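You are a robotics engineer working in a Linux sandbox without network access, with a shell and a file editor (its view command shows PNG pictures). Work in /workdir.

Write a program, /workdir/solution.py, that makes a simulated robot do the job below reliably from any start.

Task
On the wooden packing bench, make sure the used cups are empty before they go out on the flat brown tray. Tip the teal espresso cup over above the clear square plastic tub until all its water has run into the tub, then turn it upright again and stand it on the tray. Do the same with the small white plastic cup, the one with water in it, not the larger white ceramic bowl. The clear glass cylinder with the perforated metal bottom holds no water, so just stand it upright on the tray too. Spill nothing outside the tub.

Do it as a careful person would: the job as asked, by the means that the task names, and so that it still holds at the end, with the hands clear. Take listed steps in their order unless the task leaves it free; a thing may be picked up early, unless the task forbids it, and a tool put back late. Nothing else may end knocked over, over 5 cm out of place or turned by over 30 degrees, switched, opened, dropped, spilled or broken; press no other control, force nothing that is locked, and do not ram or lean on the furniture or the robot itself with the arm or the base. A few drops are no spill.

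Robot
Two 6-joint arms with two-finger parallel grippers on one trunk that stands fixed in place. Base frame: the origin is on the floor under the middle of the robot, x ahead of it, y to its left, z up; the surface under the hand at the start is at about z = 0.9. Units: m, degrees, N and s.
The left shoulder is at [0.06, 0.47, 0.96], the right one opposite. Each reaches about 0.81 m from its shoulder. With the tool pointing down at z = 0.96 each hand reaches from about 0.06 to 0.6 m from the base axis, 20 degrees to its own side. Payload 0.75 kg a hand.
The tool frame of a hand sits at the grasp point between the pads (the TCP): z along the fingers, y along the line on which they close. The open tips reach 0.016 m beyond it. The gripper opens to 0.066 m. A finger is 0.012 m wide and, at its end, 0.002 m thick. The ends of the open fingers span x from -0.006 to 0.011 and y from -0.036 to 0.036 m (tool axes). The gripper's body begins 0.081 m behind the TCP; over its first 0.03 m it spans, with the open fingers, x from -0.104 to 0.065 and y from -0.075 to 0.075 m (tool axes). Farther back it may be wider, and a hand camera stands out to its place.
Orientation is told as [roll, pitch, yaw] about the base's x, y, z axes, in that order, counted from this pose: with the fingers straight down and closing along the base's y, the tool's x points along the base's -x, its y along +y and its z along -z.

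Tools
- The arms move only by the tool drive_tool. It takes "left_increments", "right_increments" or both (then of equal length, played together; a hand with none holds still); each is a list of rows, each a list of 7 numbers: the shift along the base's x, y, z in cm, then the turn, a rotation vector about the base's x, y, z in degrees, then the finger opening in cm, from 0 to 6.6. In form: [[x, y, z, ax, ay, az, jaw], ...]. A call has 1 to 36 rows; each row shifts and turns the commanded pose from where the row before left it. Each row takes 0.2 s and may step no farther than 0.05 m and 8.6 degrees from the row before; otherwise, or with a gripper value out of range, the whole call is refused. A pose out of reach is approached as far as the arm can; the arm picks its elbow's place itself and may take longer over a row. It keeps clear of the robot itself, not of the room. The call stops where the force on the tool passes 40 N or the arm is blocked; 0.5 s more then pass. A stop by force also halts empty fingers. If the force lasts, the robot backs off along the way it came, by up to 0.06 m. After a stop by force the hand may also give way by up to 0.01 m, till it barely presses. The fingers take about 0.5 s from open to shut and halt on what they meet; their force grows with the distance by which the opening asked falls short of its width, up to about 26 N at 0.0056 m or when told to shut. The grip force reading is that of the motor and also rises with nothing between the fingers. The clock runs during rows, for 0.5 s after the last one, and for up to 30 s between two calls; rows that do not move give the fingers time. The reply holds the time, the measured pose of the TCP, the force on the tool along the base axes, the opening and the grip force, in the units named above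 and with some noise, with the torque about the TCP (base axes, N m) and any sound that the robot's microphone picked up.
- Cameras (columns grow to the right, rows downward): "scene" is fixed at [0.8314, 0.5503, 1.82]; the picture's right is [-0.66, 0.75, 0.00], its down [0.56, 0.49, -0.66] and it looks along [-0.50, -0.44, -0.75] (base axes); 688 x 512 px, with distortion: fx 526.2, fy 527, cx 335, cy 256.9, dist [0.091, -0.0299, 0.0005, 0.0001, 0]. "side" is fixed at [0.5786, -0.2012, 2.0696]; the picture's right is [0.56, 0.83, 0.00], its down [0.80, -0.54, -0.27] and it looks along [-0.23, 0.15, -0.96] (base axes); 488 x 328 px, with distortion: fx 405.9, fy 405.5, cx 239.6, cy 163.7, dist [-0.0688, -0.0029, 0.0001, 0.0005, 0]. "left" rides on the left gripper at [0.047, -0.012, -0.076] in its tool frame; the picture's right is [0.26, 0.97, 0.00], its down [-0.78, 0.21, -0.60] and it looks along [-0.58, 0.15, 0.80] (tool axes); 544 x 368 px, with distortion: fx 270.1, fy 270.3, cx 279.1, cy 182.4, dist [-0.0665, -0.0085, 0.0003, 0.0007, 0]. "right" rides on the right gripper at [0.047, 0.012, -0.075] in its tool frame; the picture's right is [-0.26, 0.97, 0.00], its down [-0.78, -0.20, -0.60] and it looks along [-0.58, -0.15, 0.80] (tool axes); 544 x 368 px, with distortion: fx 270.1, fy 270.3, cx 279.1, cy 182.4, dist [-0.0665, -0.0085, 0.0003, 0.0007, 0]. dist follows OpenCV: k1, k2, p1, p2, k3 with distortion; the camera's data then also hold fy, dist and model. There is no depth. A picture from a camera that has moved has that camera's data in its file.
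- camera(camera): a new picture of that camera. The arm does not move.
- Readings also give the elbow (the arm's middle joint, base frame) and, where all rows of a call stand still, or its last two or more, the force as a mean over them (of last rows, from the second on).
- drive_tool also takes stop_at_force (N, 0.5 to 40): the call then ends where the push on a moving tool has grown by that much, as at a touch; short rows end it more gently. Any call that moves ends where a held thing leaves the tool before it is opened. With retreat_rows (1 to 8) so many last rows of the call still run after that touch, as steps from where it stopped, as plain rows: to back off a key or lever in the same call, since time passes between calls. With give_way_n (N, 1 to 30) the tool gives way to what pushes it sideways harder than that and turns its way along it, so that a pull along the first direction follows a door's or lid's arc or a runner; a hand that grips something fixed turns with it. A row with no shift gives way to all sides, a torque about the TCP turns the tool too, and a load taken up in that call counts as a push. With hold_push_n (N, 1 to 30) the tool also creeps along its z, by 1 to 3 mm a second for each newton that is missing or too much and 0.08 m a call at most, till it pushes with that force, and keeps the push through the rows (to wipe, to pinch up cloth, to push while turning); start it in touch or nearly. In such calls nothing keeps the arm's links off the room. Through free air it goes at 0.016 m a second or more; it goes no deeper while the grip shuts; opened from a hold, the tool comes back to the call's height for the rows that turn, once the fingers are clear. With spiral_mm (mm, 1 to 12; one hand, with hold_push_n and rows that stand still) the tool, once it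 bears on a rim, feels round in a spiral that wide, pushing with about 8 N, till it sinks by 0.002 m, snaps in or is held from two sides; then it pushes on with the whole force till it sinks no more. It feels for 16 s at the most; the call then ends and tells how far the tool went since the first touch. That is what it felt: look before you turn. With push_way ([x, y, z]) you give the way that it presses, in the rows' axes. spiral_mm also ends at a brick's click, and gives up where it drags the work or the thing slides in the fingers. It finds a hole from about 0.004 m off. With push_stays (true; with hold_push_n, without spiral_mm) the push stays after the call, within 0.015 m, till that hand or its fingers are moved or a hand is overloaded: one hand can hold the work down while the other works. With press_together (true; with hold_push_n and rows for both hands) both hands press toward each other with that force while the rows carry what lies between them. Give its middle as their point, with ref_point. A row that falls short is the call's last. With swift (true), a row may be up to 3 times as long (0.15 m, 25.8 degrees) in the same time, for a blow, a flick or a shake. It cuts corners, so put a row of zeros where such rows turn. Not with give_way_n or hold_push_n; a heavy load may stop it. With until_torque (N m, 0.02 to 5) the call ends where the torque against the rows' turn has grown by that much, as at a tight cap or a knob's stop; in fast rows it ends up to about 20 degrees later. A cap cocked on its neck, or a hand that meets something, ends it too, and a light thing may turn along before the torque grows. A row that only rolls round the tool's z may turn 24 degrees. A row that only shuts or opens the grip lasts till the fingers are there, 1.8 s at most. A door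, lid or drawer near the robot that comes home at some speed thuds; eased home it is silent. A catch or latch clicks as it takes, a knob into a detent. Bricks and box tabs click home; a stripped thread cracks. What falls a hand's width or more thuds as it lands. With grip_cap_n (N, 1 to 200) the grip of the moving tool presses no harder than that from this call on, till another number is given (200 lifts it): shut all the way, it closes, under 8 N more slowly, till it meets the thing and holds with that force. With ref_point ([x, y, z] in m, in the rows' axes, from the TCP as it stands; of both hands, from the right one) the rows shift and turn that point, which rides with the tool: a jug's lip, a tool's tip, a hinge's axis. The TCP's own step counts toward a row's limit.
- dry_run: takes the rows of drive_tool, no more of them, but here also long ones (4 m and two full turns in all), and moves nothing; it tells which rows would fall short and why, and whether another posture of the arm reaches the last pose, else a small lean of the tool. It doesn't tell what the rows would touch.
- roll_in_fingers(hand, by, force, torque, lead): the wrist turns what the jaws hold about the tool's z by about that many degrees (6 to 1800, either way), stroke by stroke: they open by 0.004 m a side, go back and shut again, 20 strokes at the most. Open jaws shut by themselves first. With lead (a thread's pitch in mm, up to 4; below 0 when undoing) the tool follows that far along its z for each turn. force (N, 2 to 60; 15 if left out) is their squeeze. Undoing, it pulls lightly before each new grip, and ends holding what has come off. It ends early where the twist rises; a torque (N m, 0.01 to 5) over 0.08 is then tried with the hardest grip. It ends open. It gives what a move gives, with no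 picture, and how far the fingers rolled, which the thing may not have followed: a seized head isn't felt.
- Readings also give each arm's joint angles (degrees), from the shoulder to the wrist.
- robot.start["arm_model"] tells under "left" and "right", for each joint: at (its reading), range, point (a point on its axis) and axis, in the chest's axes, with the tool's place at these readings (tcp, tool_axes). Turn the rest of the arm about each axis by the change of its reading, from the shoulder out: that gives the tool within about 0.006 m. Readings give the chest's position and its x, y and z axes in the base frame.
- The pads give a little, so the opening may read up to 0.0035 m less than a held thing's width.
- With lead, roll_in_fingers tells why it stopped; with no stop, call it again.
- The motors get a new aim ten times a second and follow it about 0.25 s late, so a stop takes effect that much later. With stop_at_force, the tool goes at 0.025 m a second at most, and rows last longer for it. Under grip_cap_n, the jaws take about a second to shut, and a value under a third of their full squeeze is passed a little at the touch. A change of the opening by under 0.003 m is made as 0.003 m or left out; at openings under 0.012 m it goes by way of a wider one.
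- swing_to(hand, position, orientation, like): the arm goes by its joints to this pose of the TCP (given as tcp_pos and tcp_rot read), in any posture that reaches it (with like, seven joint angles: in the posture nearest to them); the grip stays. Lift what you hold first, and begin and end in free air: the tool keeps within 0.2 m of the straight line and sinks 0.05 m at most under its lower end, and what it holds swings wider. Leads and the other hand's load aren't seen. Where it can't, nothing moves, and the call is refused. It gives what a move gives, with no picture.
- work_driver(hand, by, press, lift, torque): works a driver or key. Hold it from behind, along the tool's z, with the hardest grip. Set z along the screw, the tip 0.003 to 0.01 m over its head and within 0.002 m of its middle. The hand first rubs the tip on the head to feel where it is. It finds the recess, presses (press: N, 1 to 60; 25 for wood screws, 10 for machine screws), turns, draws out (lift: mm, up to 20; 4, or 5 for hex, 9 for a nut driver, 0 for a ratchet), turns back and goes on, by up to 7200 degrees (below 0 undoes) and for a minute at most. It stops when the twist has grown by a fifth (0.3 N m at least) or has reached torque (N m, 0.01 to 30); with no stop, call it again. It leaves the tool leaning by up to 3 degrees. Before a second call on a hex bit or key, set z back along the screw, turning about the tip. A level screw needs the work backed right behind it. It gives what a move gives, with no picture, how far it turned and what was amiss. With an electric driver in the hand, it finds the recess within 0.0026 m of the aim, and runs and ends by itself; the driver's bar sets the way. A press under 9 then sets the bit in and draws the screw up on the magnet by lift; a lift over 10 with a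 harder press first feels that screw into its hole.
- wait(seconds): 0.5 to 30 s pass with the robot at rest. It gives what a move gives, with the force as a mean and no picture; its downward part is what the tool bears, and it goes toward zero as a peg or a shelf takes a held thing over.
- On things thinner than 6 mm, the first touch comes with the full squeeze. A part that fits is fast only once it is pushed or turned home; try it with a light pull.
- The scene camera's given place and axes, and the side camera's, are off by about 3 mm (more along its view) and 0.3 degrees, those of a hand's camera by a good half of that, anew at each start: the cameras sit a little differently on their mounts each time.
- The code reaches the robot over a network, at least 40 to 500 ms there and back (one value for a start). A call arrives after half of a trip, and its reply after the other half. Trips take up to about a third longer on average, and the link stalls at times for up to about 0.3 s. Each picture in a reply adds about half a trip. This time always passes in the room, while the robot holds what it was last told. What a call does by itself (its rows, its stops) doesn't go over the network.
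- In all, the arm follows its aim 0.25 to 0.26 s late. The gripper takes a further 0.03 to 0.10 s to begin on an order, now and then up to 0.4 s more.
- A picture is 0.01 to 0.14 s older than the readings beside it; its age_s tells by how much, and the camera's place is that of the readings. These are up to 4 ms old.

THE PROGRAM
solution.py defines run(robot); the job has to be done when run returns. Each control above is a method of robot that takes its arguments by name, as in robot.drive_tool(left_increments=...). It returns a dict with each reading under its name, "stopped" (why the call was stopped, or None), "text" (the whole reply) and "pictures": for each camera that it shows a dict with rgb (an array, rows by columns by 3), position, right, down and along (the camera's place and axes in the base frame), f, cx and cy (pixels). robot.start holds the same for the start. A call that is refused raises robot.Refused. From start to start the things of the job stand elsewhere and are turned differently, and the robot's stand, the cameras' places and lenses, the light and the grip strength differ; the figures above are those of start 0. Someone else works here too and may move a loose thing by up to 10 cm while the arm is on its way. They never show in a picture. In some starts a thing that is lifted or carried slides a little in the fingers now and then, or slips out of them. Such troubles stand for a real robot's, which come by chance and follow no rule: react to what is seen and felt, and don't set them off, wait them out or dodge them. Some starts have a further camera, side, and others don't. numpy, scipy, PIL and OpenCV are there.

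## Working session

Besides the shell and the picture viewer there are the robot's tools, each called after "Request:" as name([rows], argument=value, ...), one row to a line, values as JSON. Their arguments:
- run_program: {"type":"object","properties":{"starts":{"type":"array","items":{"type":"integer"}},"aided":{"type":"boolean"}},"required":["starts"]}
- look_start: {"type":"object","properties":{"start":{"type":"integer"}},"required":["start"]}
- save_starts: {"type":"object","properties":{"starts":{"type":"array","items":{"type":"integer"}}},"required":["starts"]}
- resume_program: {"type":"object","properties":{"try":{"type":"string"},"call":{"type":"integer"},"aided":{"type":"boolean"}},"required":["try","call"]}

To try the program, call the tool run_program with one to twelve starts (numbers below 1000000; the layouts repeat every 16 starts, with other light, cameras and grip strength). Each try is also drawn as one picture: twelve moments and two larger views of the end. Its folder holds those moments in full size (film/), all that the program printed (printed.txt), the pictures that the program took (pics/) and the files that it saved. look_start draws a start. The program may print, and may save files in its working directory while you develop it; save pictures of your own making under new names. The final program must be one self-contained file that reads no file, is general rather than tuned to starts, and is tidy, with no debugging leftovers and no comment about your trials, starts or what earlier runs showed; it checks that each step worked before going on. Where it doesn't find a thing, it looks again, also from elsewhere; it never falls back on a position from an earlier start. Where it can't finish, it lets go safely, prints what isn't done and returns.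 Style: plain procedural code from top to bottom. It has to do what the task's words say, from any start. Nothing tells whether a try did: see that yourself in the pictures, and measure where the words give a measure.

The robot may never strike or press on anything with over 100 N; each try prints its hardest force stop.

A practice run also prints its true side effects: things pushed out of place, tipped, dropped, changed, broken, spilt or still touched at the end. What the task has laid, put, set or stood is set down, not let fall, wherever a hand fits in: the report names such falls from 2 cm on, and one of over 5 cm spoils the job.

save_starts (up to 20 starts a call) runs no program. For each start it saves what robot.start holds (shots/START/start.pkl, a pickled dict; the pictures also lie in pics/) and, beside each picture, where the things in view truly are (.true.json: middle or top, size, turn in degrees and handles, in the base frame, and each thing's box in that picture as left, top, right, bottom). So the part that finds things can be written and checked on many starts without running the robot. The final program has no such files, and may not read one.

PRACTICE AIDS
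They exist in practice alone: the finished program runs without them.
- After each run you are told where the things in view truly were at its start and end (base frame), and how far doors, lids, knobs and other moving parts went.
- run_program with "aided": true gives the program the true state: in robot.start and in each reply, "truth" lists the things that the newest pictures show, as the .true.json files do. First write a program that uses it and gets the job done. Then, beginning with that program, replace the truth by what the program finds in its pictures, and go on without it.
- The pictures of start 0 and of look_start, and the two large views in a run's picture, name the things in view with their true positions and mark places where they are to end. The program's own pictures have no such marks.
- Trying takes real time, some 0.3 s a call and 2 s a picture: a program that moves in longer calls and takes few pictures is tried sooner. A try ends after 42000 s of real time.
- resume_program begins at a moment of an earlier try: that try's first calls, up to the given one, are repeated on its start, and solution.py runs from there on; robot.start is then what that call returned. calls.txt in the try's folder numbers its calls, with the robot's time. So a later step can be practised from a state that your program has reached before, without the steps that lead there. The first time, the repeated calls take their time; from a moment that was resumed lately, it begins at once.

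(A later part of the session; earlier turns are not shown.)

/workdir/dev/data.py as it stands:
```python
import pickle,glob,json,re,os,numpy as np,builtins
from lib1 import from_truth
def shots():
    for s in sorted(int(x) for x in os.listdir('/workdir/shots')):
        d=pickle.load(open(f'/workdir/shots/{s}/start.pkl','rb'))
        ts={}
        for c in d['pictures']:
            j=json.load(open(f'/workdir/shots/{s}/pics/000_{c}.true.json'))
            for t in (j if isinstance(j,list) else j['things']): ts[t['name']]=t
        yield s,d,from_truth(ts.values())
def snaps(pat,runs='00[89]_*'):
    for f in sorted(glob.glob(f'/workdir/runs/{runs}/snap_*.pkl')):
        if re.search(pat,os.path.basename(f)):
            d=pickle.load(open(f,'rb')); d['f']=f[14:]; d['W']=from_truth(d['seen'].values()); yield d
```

```bash
cd /workdir/dev; cat p1_see.py; cat logw.py; cat bp.py; ls ../runs
```

```text
# ---------------------------------------------------------------- seeing

def project(view, points):
    """Pixels of points in the base frame; far off the picture for those outside the lens's field."""
    ray = (points - view["position"]) @ np.array([view["right"], view["down"], view["along"]]).T
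    x, y = np.moveaxis(ray[..., :2] / np.maximum(ray[..., 2:], 1e-3), -1, 0)
    k1, k2, p1, p2, _ = view["dist"]
    r2 = np.minimum(x * x + y * y, 2.5)
    gain = 1 + r2 * (k1 + r2 * k2)
    column = view["f"] * (x * gain + 2 * p1 * x * y + p2 * (r2 + 2 * x * x)) + view["cx"]
    row = view["fy"] * (y * gain + 2 * p2 * x * y + p1 * (r2 + 2 * y * y)) + view["cy"]
    return np.clip(column, -9, 9999).astype(np.float32), np.clip(row, -9, 9999).astype(np.float32)


def ramp(values, low, high):
    return np.clip((values - low) / (high - low), 0, 1)


def unclipped(rgb):
    """The picture with the green and red of overexposed wood restored from the channels that are left."""
    red, green, blue = np.moveaxis(rgb.astype(np.float32) + 8, -1, 0)
    green = green + np.maximum(1.4 * blue - green, 0) * ramp(green, 250, 260) * ramp(blue, 250, 235)
    red = red + np.maximum(green * (green / blue) ** 0.6 - red, 0) * ramp(red, 250, 260)
    return np.stack([red, green, blue], -1) - 8


def tones(rgb):
    """Per pixel: blue over red, green over red, and brightness, all as logarithms."""
    red, green, blue = np.moveaxis(np.log(rgb.astype(np.float32) + 8), -1, 0)
    return np.stack([blue - red, green - red, np.maximum(red, green)], -1)


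def wood_tone(picture):
    """The tones of the bare bench, which tell this picture's colour cast and exposure."""
    points = np.stack(np.meshgrid(np.arange(0.28, 0.8, 0.01), np.arange(-0.7, 0.7, 0.01), [BENCH]), -1)[:, :, 0]
    samples = tones(cv2.remap(picture["rgb"], *project(picture, points), cv2.INTER_NEAREST)).reshape(-1, 3)
    blue, green, bright = samples.T
    wooden = (blue < -0.25) & (green > 0.6 * blue) & (green < 0.2 * blue)
    if wooden.sum() < 20:
        return np.float32([-0.55, -0.21, 5.4])
    wooden &= bright >= np.percentile(bright[wooden], 95) - 0.3
    return np.median(samples[wooden & (blue <= np.percentile(blue[wooden], 70))], 0)


def colours(view, points, cell):
    """How pale, teal and bright the picture is at these points, compared with the wood."""
    blur = 0.4 * cell * view["f"] / np.linalg.norm(points.mean((0, 1)) - view["position"])
    rgb = cv2.remap(cv2.GaussianBlur(view["rgb"], (0, 0), blur), *project(view, points), cv2.INTER_LINEAR)
    pale, green, bright = np.moveaxis(tones(rgb) - view["wood"].astype(np.float32), -1, 0)
    return pale, green - 0.4 * pale, bright


def layers(view, grid, z):
    """Colour and edge maps of the level plane at height z; zero where a dark arm or nothing is seen."""
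    pale, teal, bright = colours(view, np.dstack([grid, np.full(grid.shape[:2], z)]), grid[1, 0, X] - grid[0, 0, X])
    lit = ramp(bright + 2 * np.maximum(teal - 0.1, 0), -1.05, -0.75)
    clear = cv2.erode(lit, np.ones((5, 5)))
    slopes = np.array([np.gradient(cv2.GaussianBlur(tone, (0, 0), 0.8)) for tone in (pale, teal, 0.5 * bright)])
    slope = slopes[:, 0] + 1j * slopes[:, 1]
    power = cv2.GaussianBlur((np.abs(slope) ** 2).sum(0), (0, 0), 1)
    line = ndimage.gaussian_filter((slope**2).sum(0), 0.7) / (power + 0.012**2)
    white = lit * ramp(pale, 0.2, 0.4) * ramp(np.abs(teal), 0.16, 0.08)
    return {
        "line": line * clear,
        "edge": -slope[0] / (np.abs(slope[0]) + 0.02) * clear,
        "groove": ramp(cv2.morphologyEx(bright, cv2.MORPH_BLACKHAT, np.ones((5, 5))), 0.05, 0.5),
        "wood": lit * ramp(pale, 0.2, 0.08),
        "misty": lit * ramp(pale, 0.08, 0.2) * ramp(pale, 0.55, 0.4) * ramp(bright, -0.5, -0.25),
        "white": white,
        "grey": white * ramp(bright, -0.1, -0.35),
        "lilac": white * ramp(pale - 2 * teal, 0.45, 0.62) * ramp(bright, -0.75, -0.5),
        "teal": lit * ramp(teal, 0.01, 0.12) * ramp(pale, 0.15, 0.35),
        "brown": lit * ramp(teal + 0.2 * bright, -0.05, -0.11) * ramp(pale, 0.45, 0.3),
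    }


def stencil(layer, region, away):
    """Weights that average a layer inside, on or round an outline, given the signed distance from it in cells."""
    if region == "in":
        weights = ramp(away, 0, -1.6)
    else:
        middle, outer, inner = (0, 1.7, 0.2) if region == "on" else (3.6, 2.4, 1.6)
        weights = ramp(np.abs(away - middle), outer, inner)
    weights /= weights.sum((1, 2), keepdims=True)
    if layer in ("line", "edge"):
        across, along = np.gradient(away, axis=(1, 2))
        weights = weights * (across + 1j * along) ** (2 if layer == "line" else 1)
    return weights


def match(name, views, grid, yaws, rises):
    """How much each place looks like the thing's: scores by view, rise, yaw, row and column of the grid."""
    cell = CELLS[name]
    rows, columns = (fft.fftfreq(size, 1 / (size * cell)) for size in grid.shape[:2])
    offsets = ((rows[:, None] + 1j * columns) * np.exp(-1j * np.radians(yaws))[:, None, None]).astype(np.complex64)
    scores = np.zeros((len(views), len(rises), *offsets.shape), np.float32)
    for level, (height, half, corner, weights) in enumerate(LOOKS[name]):
        away = box_distance(offsets[..., None].view(np.float32), np.float32(half), corner) / cell
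        filters = {}
        for term, weight in weights.items():
            layer, region = term.split()
            filters[layer] = filters.get(layer, 0) + weight * stencil(layer, region, away)
        filters = {layer: fft.fft2(image).conj() for layer, image in filters.items()}
        for (i, view), (j, rise) in product(enumerate(views), enumerate(rises)):
            maps = layers(view, grid, BENCH + height + rise)
            response = fft.ifft2(sum(fft.fft2(maps[layer]) * filters[layer] for layer in filters)).real
            # A hand camera's axes are read inexactly, so a foot may appear a little beside its rim.
            slack = 7 if level and view["on_hand"] else 1
            scores[i, j] += ndimage.maximum_filter(response, (1, slack, slack))
    return scores


def handle_votes(view, rim):
    """For every 5 degrees round the espresso cup, how much of a teal handle shows there."""
    points = apply(shift(*rim) @ turn(Z, np.arange(0, 360, 5)), HANDLE)
    body = rim + np.vstack([circle(0.034), circle(0.031, -0.03), circle(0.023, -0.056)])
    hull = cv2.convexHull(np.stack(project(view, body), -1).round().astype(np.int32))
    hidden = cv2.fillConvexPoly(np.zeros(view["rgb"].shape[:2], np.uint8), hull, 1)
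    pale, teal, bright = colours(view, points, 0.002)
    shown = (cv2.remap(hidden, *project(view, points), cv2.INTER_NEAREST) == 0) & (bright + 3 * teal > -1.2)
    return (shown * (ramp(teal, 0, 0.12) * ramp(pale, 0.1, 0.3) - 0.15)).sum(1)


def find(name, views, middle, half, others, enough, yaw, rises):
    """The pose of a thing within `half` of `middle` and off the `others`; None if it is not seen well enough.

    `yaw` is how it is thought to be turned, or None; `rises` are the heights at which it may seem to stand.
    """
    yaws = YAWS[name]
    if yaw is not None:
        yaws = yaw + yaws[np.abs(yaws) <= 10]
    cell, margin = CELLS[name], np.max(LOOKS[name][0][1]) + 0.02
    sizes = [fft.next_fast_len(int(2 * (extent + margin) / cell)) for extent in half]
    grid = np.stack(np.meshgrid(*((np.arange(size) - size // 2) * cell for size in sizes), indexing="ij"), -1)
    free = (np.abs(grid) <= half).all(-1)
    grid += middle
    for other, pose in others.items():
        if other != "tray" and name != "tray":
            free &= np.linalg.norm(grid - pose[:2, 3], axis=-1) > (0.07 if "tub" in (name, other) else 0.045)
    scores = match(name, views, grid, yaws, rises) * free
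    excess = np.maximum(scores.max((1, 2)) - FAINT, 0)
    spread = int(0.02 / cell) | 1
    votes = ndimage.maximum_filter(excess, (1, spread, spread))
    trust = [0.5 if view["on_hand"] else 1 for view in views]
    evidence = np.tensordot(trust, votes, 1) * (votes.sum(0) >= enough - FAINT)
    if not evidence.any():
        return None
    near = np.linalg.norm(grid - grid[np.unravel_index(evidence.argmax(), sizes)], axis=-1) < 0.025
    sights = []
    for view, weight, score in zip(views, trust, scores * near):
        rise, turned, row, column = np.unravel_index(score.argmax(), score.shape)
        place = np.array([*grid[row, column], BENCH + rises[rise] + VESSELS.get(name, {}).get("height", 0)])
        if score.max() > FAINT:
            sights.append((weight * (score.max() - FAINT), yaws[turned], place, view))
    weights, yaws, places, views = zip(*sights)
    best = yaws[np.argmax(weights)]
    if name == "espresso cup":
        votes = ndimage.gaussian_filter1d(sum(map(handle_votes, views, places)), 1, mode="wrap")
        best = 5 * votes.argmax() if yaw is None or votes.max() > 0.5 else yaw
    return shift(*np.average(places, 0, weights)) @ turn(Z, best)


def as_view(camera, picture):
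    """A picture made ready for `find`; what is pure white in it counts as at least as bright as the wood."""
    view = dict(picture, rgb=unclipped(picture["rgb"]), on_hand=camera in SHOULDER)
    view["wood"] = wood_tone(view)
    view["rgb"] += ramp(view["rgb"].min(-1, keepdims=True), 227, 250) * max(np.exp(view["wood"][2]) - 263, 0)
    return view




# ---- development logger
import pickle as _pk, time as _tm, builtins as _bi
_LF=[]
def print(*a):
    if not _LF: _LF.append(open('log.txt','w'))
    _bi.print(*a,file=_LF[0],flush=True)
    if isinstance(a[0],str) and a[0].startswith(('Not done','The ')): _bi.print(*a)
np.set_printoptions(precision=4,suppress=True,linewidth=220)
NAMES={'espresso cup':'espresso cup','powder measure':'white cup','scoop cup':'white cup','grounds cylinder':'glass','food tub':'tub','serving tray':'tray'}
def from_truth(ts):
    W={}
    for t in ts:
        n=NAMES.get(t['name'])
        if n in VESSELS: W[n]=shift(*t['centre'][:2],t['foot_top_z'][1])@turn(Z,t['yaw'])@shift(-VESSELS[n]['handle']/2)
        elif n: W[n]=shift(*t['centre'][:2],BENCH)@turn(Z,t['yaw']-(90 if n=='tray' else 0))
    return W
import sys as _sy
def _tag():
    f=_sy._getframe(); out=[]
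    while f:
        n=f.f_code.co_name
        if n in('close_in','pour','stand','set_down','let_go','search','check_tray','go_home','withdraw'): out.append(n.replace('_',''))
        if n=='put_away': out.append(f.f_locals['name'][:3])
        f=f.f_back
    return '-'.join(out[::-1])
class Log:
    def __init__(s,robot):
        s.r=robot; s.start=robot.start; s.Refused=robot.Refused; s.n=0; s.last=robot.start; s.seen={}; s.recs=[]
        s.note(robot.start)
    def note(s,r):
        for t in r.get('truth') or []:
            n=NAMES.get(t['name'])
            if not n: continue
            o=s.seen.get(n)
            if o and (np.linalg.norm(np.subtract(o['centre'],t['centre']))>.002 or abs(o['yaw']-t['yaw'])>3): print('      truth',n,t['centre'],t['yaw'],t['tilt'],t['foot_top_z'])
            s.seen[n]=t
    def drive_tool(s,**k):
        r=s.r.drive_tool(**k); h='left' if 'left_increments' in k else 'right'; s.n+=1; s.last=r
        job=_sy._getframe(1).f_locals['job']; g=job['grip']; s.extra=g
        print(s.n,_tag(),'rows%d'%len(k[h+'_increments']),'t',r['time_s'],h,r[h+'_tcp_pos'],r[h+'_tcp_rot'],'lag',((tool_pose({'reading':r},h)-job['aim'][h])[:3,3]*1e3).round(),'F',r[h+'_contact_force'],'gap',r[h+'_finger_gap'],r[h+'_joint angles'],r['stopped'] or '',[l for l in r['text'].split('\n') if l and not l.startswith(('left_','right_','time','chest','truth','stops so far')) and 'joints allow' not in l] or '')
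        s.note(r); s.recs.append(dict(tag=_tag(),k=k,r={a:b for a,b in r.items() if a not in('pictures',)}))
        if EXTRA and .0008<r[h+'_finger_gap']<.013 and 'pictures' in dir(s) and tool_pose({'reading':r},h)[2,2]<-.6:
            s.extra=dict(g or s.plan,inhand=True); s.camera(h); s.extra=g
        return r
    pictures=1
    def camera(s,camera):
        r=s.r.camera(camera=camera); s.n+=1; s.note(r)
        _pk.dump(dict(cam=camera,tag=_tag(),pic=r['pictures'][camera],truth=r.get('truth'),seen=dict(s.seen),extra=getattr(s,'extra',None),r={k:v for k,v in s.last.items() if k not in('pictures','truth')}),open(f"snap_{s.n:03d}_{camera}_{_tag()}.pkl",'wb'))
        return r
_run,_find,_match,_L=run,find,match,[]
_SC=[0]
def match(*a):
    _SC[0]=_match(*a); return _SC[0]
def find(name,views,middle,half,*a):
    F=_find(name,views,middle,half,*a)
    if _L:
        T=from_truth(_L[0].seen.values()).get(name)
        print('   find',name,'hand' if views[0]['on_hand'] else len(views),half[0],'top',np.max(_SC[0],(1,2,3,4)).round(2) if np.ndim(_SC[0]) else '',None if F is None else (F[:3,3].round(3),round(bearing(F[:3,0]))),'' if F is None or T is None else ('err',((F-T)[:3,3]*1e3).round(),round(wrap(bearing(F[:3,0])-bearing(T[:3,0])))))
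    return F
def run(robot):
    L=Log(robot); _L[:]=[L]
    if HIDE_SIDE and int(robot.start['pictures']['scene']['rgb'][::7,::7].sum())%2: L.start=dict(L.start,pictures={k:v for k,v in L.start['pictures'].items() if k!='side'}); print('side hidden')
    try: _run(L)
    finally: _pk.dump(L.recs,open('moves.pkl','wb'))
HIDE_SIDE=True; EXTRA=True
_close_in=close_in
def close_in(job,name,hand,hold):
    job['robot'].plan=dict(name=name,hand=hand,hold=hold)
    return _close_in(job,name,hand,hold)
from data import *
import sys
out=[]
for R in sorted(glob.glob('/workdir/runs/0[12]*')):
    if not os.path.exists(R+'/moves.pkl') or R[14:17]<'014': continue
    M=pickle.load(open(R+'/moves.pkl','rb')); t={}
    for m in M:
        if m['tag'] in('esp-pour','whi-pour'): t[m['tag']]=m['r']['time_s']
    if len(t)==2: out.append((round(t['whi-pour']-t['esp-pour'],1),R[14:].replace('_start',':')))
print(' '.join(f'{n}={t}' for t,n in sorted(out)))
003_start0
004_start2
005_start2
006_start2
007_start7
008_start1
008_start14
008_start4
008_start9
009_start10
009_start11
009_start12
009_start13
009_start15
009_start16
009_start18
009_start23
009_start3
009_start5
009_start6
009_start8
010_start10
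012_start0
012_start1
012_start10
012_start11
012_start12
012_start18
012_start2
012_start23
012_start3
012_start4
012_start8
012_start9
013_start0
013_start1
013_start10
013_start12
013_start18
013_start23
013_start3
013_start9
014_start100
014_start101
014_start102
014_start103
014_start104
014_start105
014_start106
014_start107
014_start96
014_start97
014_start98
014_start99
015_start108
015_start109
015_start110
015_start111
016_start10
016_start112
016_start113
016_start12
016_start124
016_start125
016_start126
016_start127
016_start18
016_start23
016_start6
016_start7
017_start113
017_start130
017_start131
017_start133
017_start135
017_start136
017_start139
017_start141
017_start142
017_start143
017_start144
017_start23
018_start135
019_start135
020_start135
021_start135
022_start12
022_start135
022_start141
022_start160
022_start161
022_start162
022_start163
022_start164
022_start167
022_start169
022_start171
022_start175
023_start135
023_start160
023_start164
023_start176
023_start177
023_start179
023_start181
023_start183
023_start185
023_start187
023_start191
023_start23
```

```bash
cd /workdir/runs; ls 023_start164; cat 023_start164/printed.txt | head -30; cat 023_start164/calls.txt | head -60; cut -c1-260 023_start164/log.txt | grep -v truth | head -70; cd ../dev; python3 bp.py; cat z1.py z2.py
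```

```text
calls.txt
film
film.png
log.txt
moves.pkl
pics
printed.txt
snap_002_right_esp-closein-closein.pkl
snap_003_scene_esp-closein-closein.pkl
snap_004_side_esp-closein-closein.pkl
snap_006_right_esp-closein-closein.pkl
snap_008_right_esp-pour.pkl
snap_009_scene_esp-pour.pkl
snap_010_side_esp-pour.pkl
snap_013_right_esp-stand.pkl
snap_014_scene_esp-stand.pkl
snap_015_side_esp-stand.pkl
snap_017_right_esp-stand-setdown.pkl
snap_019_right_whi-closein-closein.pkl
snap_020_scene_whi-closein-closein.pkl
snap_021_side_whi-closein-closein.pkl
snap_023_right_whi-closein-closein.pkl
snap_025_right_whi-pour.pkl
snap_026_scene_whi-pour.pkl
snap_027_side_whi-pour.pkl
snap_030_right_whi-stand.pkl
snap_031_scene_whi-stand.pkl
snap_032_side_whi-stand.pkl
snap_034_right_whi-stand-setdown.pkl
snap_037_left_gla-closein-closein.pkl
snap_039_left_gla-closein-closein.pkl
snap_041_left_gla-stand.pkl
snap_042_scene_gla-stand.pkl
snap_043_side_gla-stand.pkl
snap_045_left_gla-stand-setdown.pkl
snap_047_scene_checktray.pkl
snap_048_side_checktray.pkl
solution.py
1 4.4 s drive_tool
2 4.7 s camera
3 5.2 s camera
4 5.7 s camera
5 9.3 s drive_tool
6 9.6 s camera
7 13.0 s drive_tool
8 13.3 s camera
9 13.8 s camera
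10 14.2 s camera
11 20.1 s drive_tool
12 27.3 s drive_tool
13 27.6 s camera
14 28.1 s camera
15 28.6 s camera
16 32.5 s drive_tool
17 32.9 s camera
18 36.8 s drive_tool
19 37.1 s camera
20 37.6 s camera
21 38.1 s camera
22 41.1 s drive_tool
23 41.4 s camera
24 44.6 s drive_tool
25 44.9 s camera
26 45.4 s camera
27 45.9 s camera
28 51.9 s drive_tool
29 58.7 s drive_tool
30 59.0 s camera
31 59.5 s camera
32 60.0 s camera
33 64.0 s drive_tool
34 64.3 s camera
35 67.3 s drive_tool
36 70.0 s drive_tool
37 70.3 s camera
38 73.8 s drive_tool
39 74.1 s camera
40 76.9 s drive_tool
41 77.2 s camera
42 77.7 s camera
43 78.1 s camera
44 82.3 s drive_tool
45 82.6 s camera
46 85.8 s drive_tool
47 86.1 s camera
48 86.6 s camera
   find tray 2 0.21 top [2.44 2.38] (array([0.485, 0.015, 0.9  ]), 0) ('err', array([ 5., -5.,  0.]), 0)
   find tub 2 0.21 top [2.07 2.44] (array([ 0.553, -0.277,  0.9  ]), 5) ('err', array([ 3., -3.,  0.]), 1)
   find espresso cup 4 0.21 top [1.87 1.81 0.46 2.04] (array([ 0.402, -0.468,  0.956]), 165) ('err', array([-6., -3.,  0.]), 3)
   find white cup 4 0.21 top [1.5  1.43 0.52 1.31] (array([ 0.58 , -0.489,  0.945]), 0) ('err', array([ 5., -1.,  0.]), -25)
   find glass 4 0.21 top [1.77 1.68 0.36 0.77] (array([0.499, 0.272, 0.985]), 0) ('err', array([ 3., -3.,  0.]), -43)
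1 esp-closein-closein rows7 t 4.4 right [0.373, -0.5076, 1.0102] [9.2, -30.0, 2.9] lag [-2.  1.  4.] F [0.5, 1.7, 7.6] gap 0.0339 [-19.0, -22.7, 0.0, 127.9, 24.8, 52.5, -35.8]  
   find espresso cup hand 0.035 top [1.61] (array([ 0.397, -0.453,  0.947]), 165) ('err', array([-11.,  12.,  -9.]), 3)
   find tub 2 0.13 top [2.04 2.43] (array([ 0.553, -0.277,  0.9  ]), 5) ('err', array([ 3., -3.,  0.]), 1)
5 esp-closein-closein rows10 t 9.3 right [0.4033, -0.4799, 0.9398] [9.2, -30.3, 2.8] lag [-0.  1.  3.] F [-3.0, -0.6, 6.1] gap 0.0072 [-10.8, -12.4, 0.0, 133.6, 28.7, 34.6, -36.5]  
7 esp-pour rows12 t 13.0 right [0.5389, -0.3048, 1.0933] [7.7, -29.9, -54.7] lag [-2. -0. -7.] F [-17.0, -11.0, -11.6] gap 0.006 [29.9, 21.5, 0.0, 59.4, -28.7, 87.7, 80.8]  
   find tub 2 0.13 top [1.74 1.81] (array([ 0.554, -0.277,  0.9  ]), 5) ('err', array([ 4., -3., -0.]), 1)
11 esp-pour rows24 t 20.1 right [0.5211, -0.2908, 1.062] [-50.4, 76.8, -144.7] lag [-4.  1. -7.] F [-15.4, 2.3, -1.2] gap 0.006 [-2.3, 23.6, 0.0, 90.1, 82.9, 85.5, 76.9]  
12 esp-stand rows32 t 27.3 right [0.4362, -0.015, 0.9787] [8.1, -28.8, 23.3] lag [-1. -7. -7.] F [-12.7, -17.0, -4.1] gap 0.0054 [52.5, 28.7, 0.0, 69.5, -7.9, 52.9, 30.3]  
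   find tray 2 0.13 top [2.16 2.36] (array([0.48 , 0.015, 0.9  ]), 0) ('err', array([ 0., -5., -0.]), 0)
16 esp-stand-setdown-withdraw rows14 t 32.5 right [0.4199, -0.025, 1.0047] [7.5, -27.6, 23.6] lag [ -0.  -1. -28.] F [1.5, 1.9, -6.9] gap 0.0345 [53.3, 25.0, 0.0, 70.1, -7.7, 57.4, 30.4]  
   find espresso cup hand 0.035 top [1.82] (array([0.432, 0.017, 0.947]), -175) ('err', array([  2., -14., -13.]), -4)
18 whi-closein-closein rows14 t 36.8 right [0.5471, -0.5181, 0.9961] [0.1, -30.2, 0.0] lag [-3.  2. -0.] F [1.4, 0.3, 6.5] gap 0.0345 [-7.1, 8.0, 0.0, 97.5, 5.3, 44.7, -10.0]  
   find white cup hand 0.035 top [1.09] (array([ 0.565, -0.486,  0.936]), 0) ('err', array([-10.,   2.,  -9.]), -25)
   find tub 2 0.13 top [2.14 2.49] (array([ 0.553, -0.277,  0.9  ]), 5) ('err', array([ 3., -3., -0.]), 1)
22 whi-closein-closein rows9 t 41.1 right [0.5665, -0.518, 0.9324] [0.2, -30.5, -0.4] lag [-2. -1.  2.] F [2.9, -2.2, 9.1] gap 0.0063 [-6.7, 15.4, 0.0, 100.0, 6.0, 34.5, -10.5]  
24 whi-pour rows11 t 44.6 right [0.5767, -0.301, 1.087] [0.6, -29.9, 46.1] lag [-1. -5. -6.] F [-19.9, -3.8, -10.7] gap 0.0051 [12.1, 20.9, 0.0, 61.2, 17.4, 73.6, -35.6]  
   find tub 2 0.13 top [1.75 1.84] (array([ 0.554, -0.277,  0.9  ]), 5) ('err', array([ 4., -3., -0.]), 1)
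28 whi-pour rows25 t 51.9 right [0.5448, -0.2463, 1.0732] [-84.9, 57.7, 88.9] lag [ 0. -1.  1.] F [2.4, 0.5, 5.0] gap 0.0048 [40.3, 12.0, 0.0, 109.9, -114.6, 52.0, -18.4]  
29 whi-stand rows30 t 58.7 right [0.4393, -0.1292, 0.9803] [0.0, -30.3, 30.2] lag [-2. -2.  1.] F [1.7, 0.9, 6.0] gap 0.0048 [44.8, 12.8, 0.0, 94.0, -10.5, 44.2, 20.2]  
   find tray 2 0.13 top [1.87 2.21] (array([0.482, 0.015, 0.9  ]), 0) ('err', array([ 2., -5.,  0.]), 0)
33 whi-stand-setdown-withdraw rows14 t 64.0 right [0.421, -0.141, 1.0017] [-1.0, -28.0, 30.4] lag [ -1.  -2. -20.] F [1.7, 1.7, -8.1] gap 0.0339 [45.6, 9.0, 0.0, 94.2, -10.4, 50.3, 20.2]  
   find white cup hand 0.035 top [1.18] (array([ 0.433, -0.102,  0.936]), 30) ('err', array([  2., -15., -13.]), -27)
35 gla-gohome rows10 t 67.3 right [0.3022, -0.4699, 1.1518] [0.0, 1.1, 0.2] lag [ 2.  0. -6.] F [-1.1, 1.4, -9.3] gap 0.0339 [0.0, -18.8, 0.0, 91.7, 0.0, 108.3, -0.2]  
36 gla-closein-closein rows9 t 70.0 left [0.4651, 0.2545, 1.0408] [-0.1, -9.5, -37.1] lag [-4.  2. -3.] F [-15.2, 8.6, -6.7] gap 0.042 [27.2, 13.2, 0.0, 77.0, 1.8, 80.5, -10.1]  
   find glass hand 0.035 top [1.4] (array([0.494, 0.278, 0.985]), 0) ('err', array([-2.,  3.,  0.]), -43)
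38 gla-closein-closein rows10 t 73.8 left [0.4741, 0.2496, 0.9647] [0.1, -10.3, -37.5] lag [-1.  1.  2.] F [3.4, -1.9, 7.8] gap 0.0045 [27.3, 16.4, 0.0, 87.0, 1.9, 66.4, -10.9]  
40 gla-stand rows9 t 76.9 left [0.4103, 0.1133, 1.0073] [-0.6, -9.5, -71.9] lag [ 0.  4. -5.] F [-13.3, 13.3, -6.3] gap 0.0045 [43.5, 22.9, 0.0, 68.7, 5.1, 80.4, -29.0]  
   find tray 2 0.13 top [2.3  1.98] (array([0.48 , 0.018, 0.9  ]), 0) ('err', array([-1., -3.,  0.]), 0)
44 gla-stand-setdown-withdraw rows15 t 82.3 left [0.4082, 0.1153, 1.0606] [-0.8, -8.9, -72.3] lag [  0.  -2. -16.] F [-8.0, 8.2, -9.8] gap 0.0426 [43.5, 23.7, 0.0, 57.3, 5.0, 91.7, -28.5]  
   find glass hand 0.035 top [0.97] (array([0.452, 0.128, 0.979]), -35) ('err', array([ 11.,   8., -10.]), -48)
46 gohome rows11 t 85.8 left [0.3015, 0.4654, 1.1507] [-0.3, 1.4, -0.3] lag [ 1. -5. -7.] F [3.8, -2.2, -5.6] gap 0.0426 [0.8, -18.8, 0.0, 91.9, 0.4, 108.4, 0.7]  
   find tray 2 0.13 top [2.26 2.29] (array([0.483, 0.017, 0.9  ]), 0) ('err', array([ 2., -4.,  0.]), 0)
   find espresso cup 2 0.03 top [2.13 1.75] (array([0.43 , 0.028, 0.956]), -170) ('err', array([ 0., -5., -4.]), 1)
   find white cup 2 0.03 top [1.19 1.36] (array([ 0.435, -0.091,  0.945]), 0) ('err', array([ 4., -4., -4.]), -57)
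   find glass 2 0.03 top [1.77 1.7 ] (array([0.442, 0.116, 0.985]), 0) ('err', array([ 1., -4., -4.]), -13)
022:135=18.8 017:142=23.9 014:98=24.1 023:191=24.4 014:102=24.5 014:97=24.6 016:124=24.6 017:130=24.6 017:23=25.0 023:183=25.0 016:127=25.3 017:143=25.3 022:171=25.4 023:135=25.4 023:181=25.4 014:106=25.5 014:99=25.5 017:131=25.5 014:104=25.6 017:139=25.6 017:113=26.0 017:136=26.0 022:169=26.1 022:175=26.1 016:18=26.4 017:141=26.5 022:167=26.5 014:101=26.6 014:105=26.7 016:112=26.7 016:7=26.7 022:141=26.7 014:96=26.8 017:133=26.9 023:185=26.9 016:125=27.0 017:144=27.1 014:103=27.2 022:162=27.2 022:163=27.3 016:10=27.7 023:176=27.8 016:6=28.0 014:100=28.8 022:12=29.0 016:12=29.2 022:160=29.4 023:177=29.4 016:126=30.6 022:164=30.7 023:187=30.9 023:160=31.0 022:161=31.1 017:135=31.8 023:164=31.8 023:179=33.0 014:107=34.1 016:23=52.4 023:23=54.7
# enlarged scene pictures round the tub through a run
from data import *
from lib1 import *
import sys
rows=[]
for run in sys.argv[1:]:
    R=glob.glob(f'/workdir/runs/{run}')[0]; r=[]
    S=list(snaps('_scene_',os.path.basename(R))); a=cv2.imread(f'{R}/pics/000_scene.png')
    u,v=[int(x) for x in project(S[0]['pic'],S[0]['W']['tub'][:3,3]+[0,0,.03])]; h=100
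    pick=[d for d in S if d['tag'] in('esp-stand','whi-closein','whi-stand','gla-stand')][:4]
    for d in pick:
        b=np.ascontiguousarray(d['pic']['rgb'][...,::-1])
        ims=[cv2.resize(cv2.getRectSubPix(im,(2*h,2*h),(u,v)),(400,400),interpolation=cv2.INTER_CUBIC) for im in (b,cv2.absdiff(cv2.GaussianBlur(a,(0,0),.6),cv2.GaussianBlur(b,(0,0),.6)).clip(0,50)*5)]
        cv2.putText(ims[0],f"{d['tag']} {d['r']['time_s']}",(4,20),0,.6,(0,255,0),2); r.append(np.vstack(ims))
    rows.append(np.hstack(r))
cv2.imwrite('m1.png',np.vstack(rows))
from data import *
from lib1 import *
import sys
rows=[]
for spec in sys.argv[1:]:
    run,ts=spec.split(':'); R=f'/workdir/runs/{run}'; r=[]
    S=list(snaps('_scene_',run)); a=cv2.imread(f'{R}/pics/000_scene.png')
    u,v=[int(x) for x in project(S[0]['pic'],S[0]['W']['tub'][:3,3]+[0,0,.03])]; h=110
    for t in map(float,ts.split(',')):
        d=min(S,key=lambda d:abs(d['r']['time_s']-t)); b=np.ascontiguousarray(d['pic']['rgb'][...,::-1])
        hp=lambda g:cv2.GaussianBlur(g,(0,0),.7)-cv2.GaussianBlur(g,(0,0),4)
        D=hp(np.log(b.astype('f4')+8).mean(-1))-hp(np.log(a.astype('f4')+8).mean(-1))
        im=cv2.cvtColor((128+D*900).clip(0,255).astype('u1'),cv2.COLOR_GRAY2BGR)
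        im=cv2.resize(cv2.getRectSubPix(im,(2*h,2*h),(u,v)),(400,400),interpolation=cv2.INTER_CUBIC)
        cv2.putText(im,f"{run[9:]} {d['tag'][:14]} {d['r']['time_s']}",(4,20),0,.6,(0,255,0),2); r.append(im)
    rows.append(np.hstack(r))
cv2.imwrite('m1.png',np.vstack(rows))
```

```bash
cd /workdir/dev; python3 z2.py 023_start164:20,27,37,45 023_start164:58,77,86,4 022_start160:20,36,45,85; ls ../runs/023_start164/film ../runs/023_start164/pics | head -60
```

```text
../runs/023_start164/film:
00_0s.png
01_13s.png
02_14s.png
03_27s.png
04_37s.png
05_45s.png
06_45s.png
07_59s.png
08_67s.png
09_78s.png
10_86s.png
11_87s.png

../runs/023_start164/pics:
000_left.json
000_left.png
000_right.json
000_right.png
000_scene.json
000_scene.png
000_side.json
000_side.png
002_right.json
002_right.png
003_scene.json
003_scene.png
004_side.json
004_side.png
006_right.json
006_right.png
009_right.json
009_right.png
010_scene.json
010_scene.png
011_side.json
011_side.png
016_right.json
016_right.png
017_scene.json
017_scene.png
018_side.json
018_side.png
020_right.json
020_right.png
023_right.json
023_right.png
024_scene.json
024_scene.png
025_side.json
025_side.png
027_right.json
027_right.png
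030_right.json
030_right.png
031_scene.json
031_scene.png
032_side.json
032_side.png
037_right.json
```

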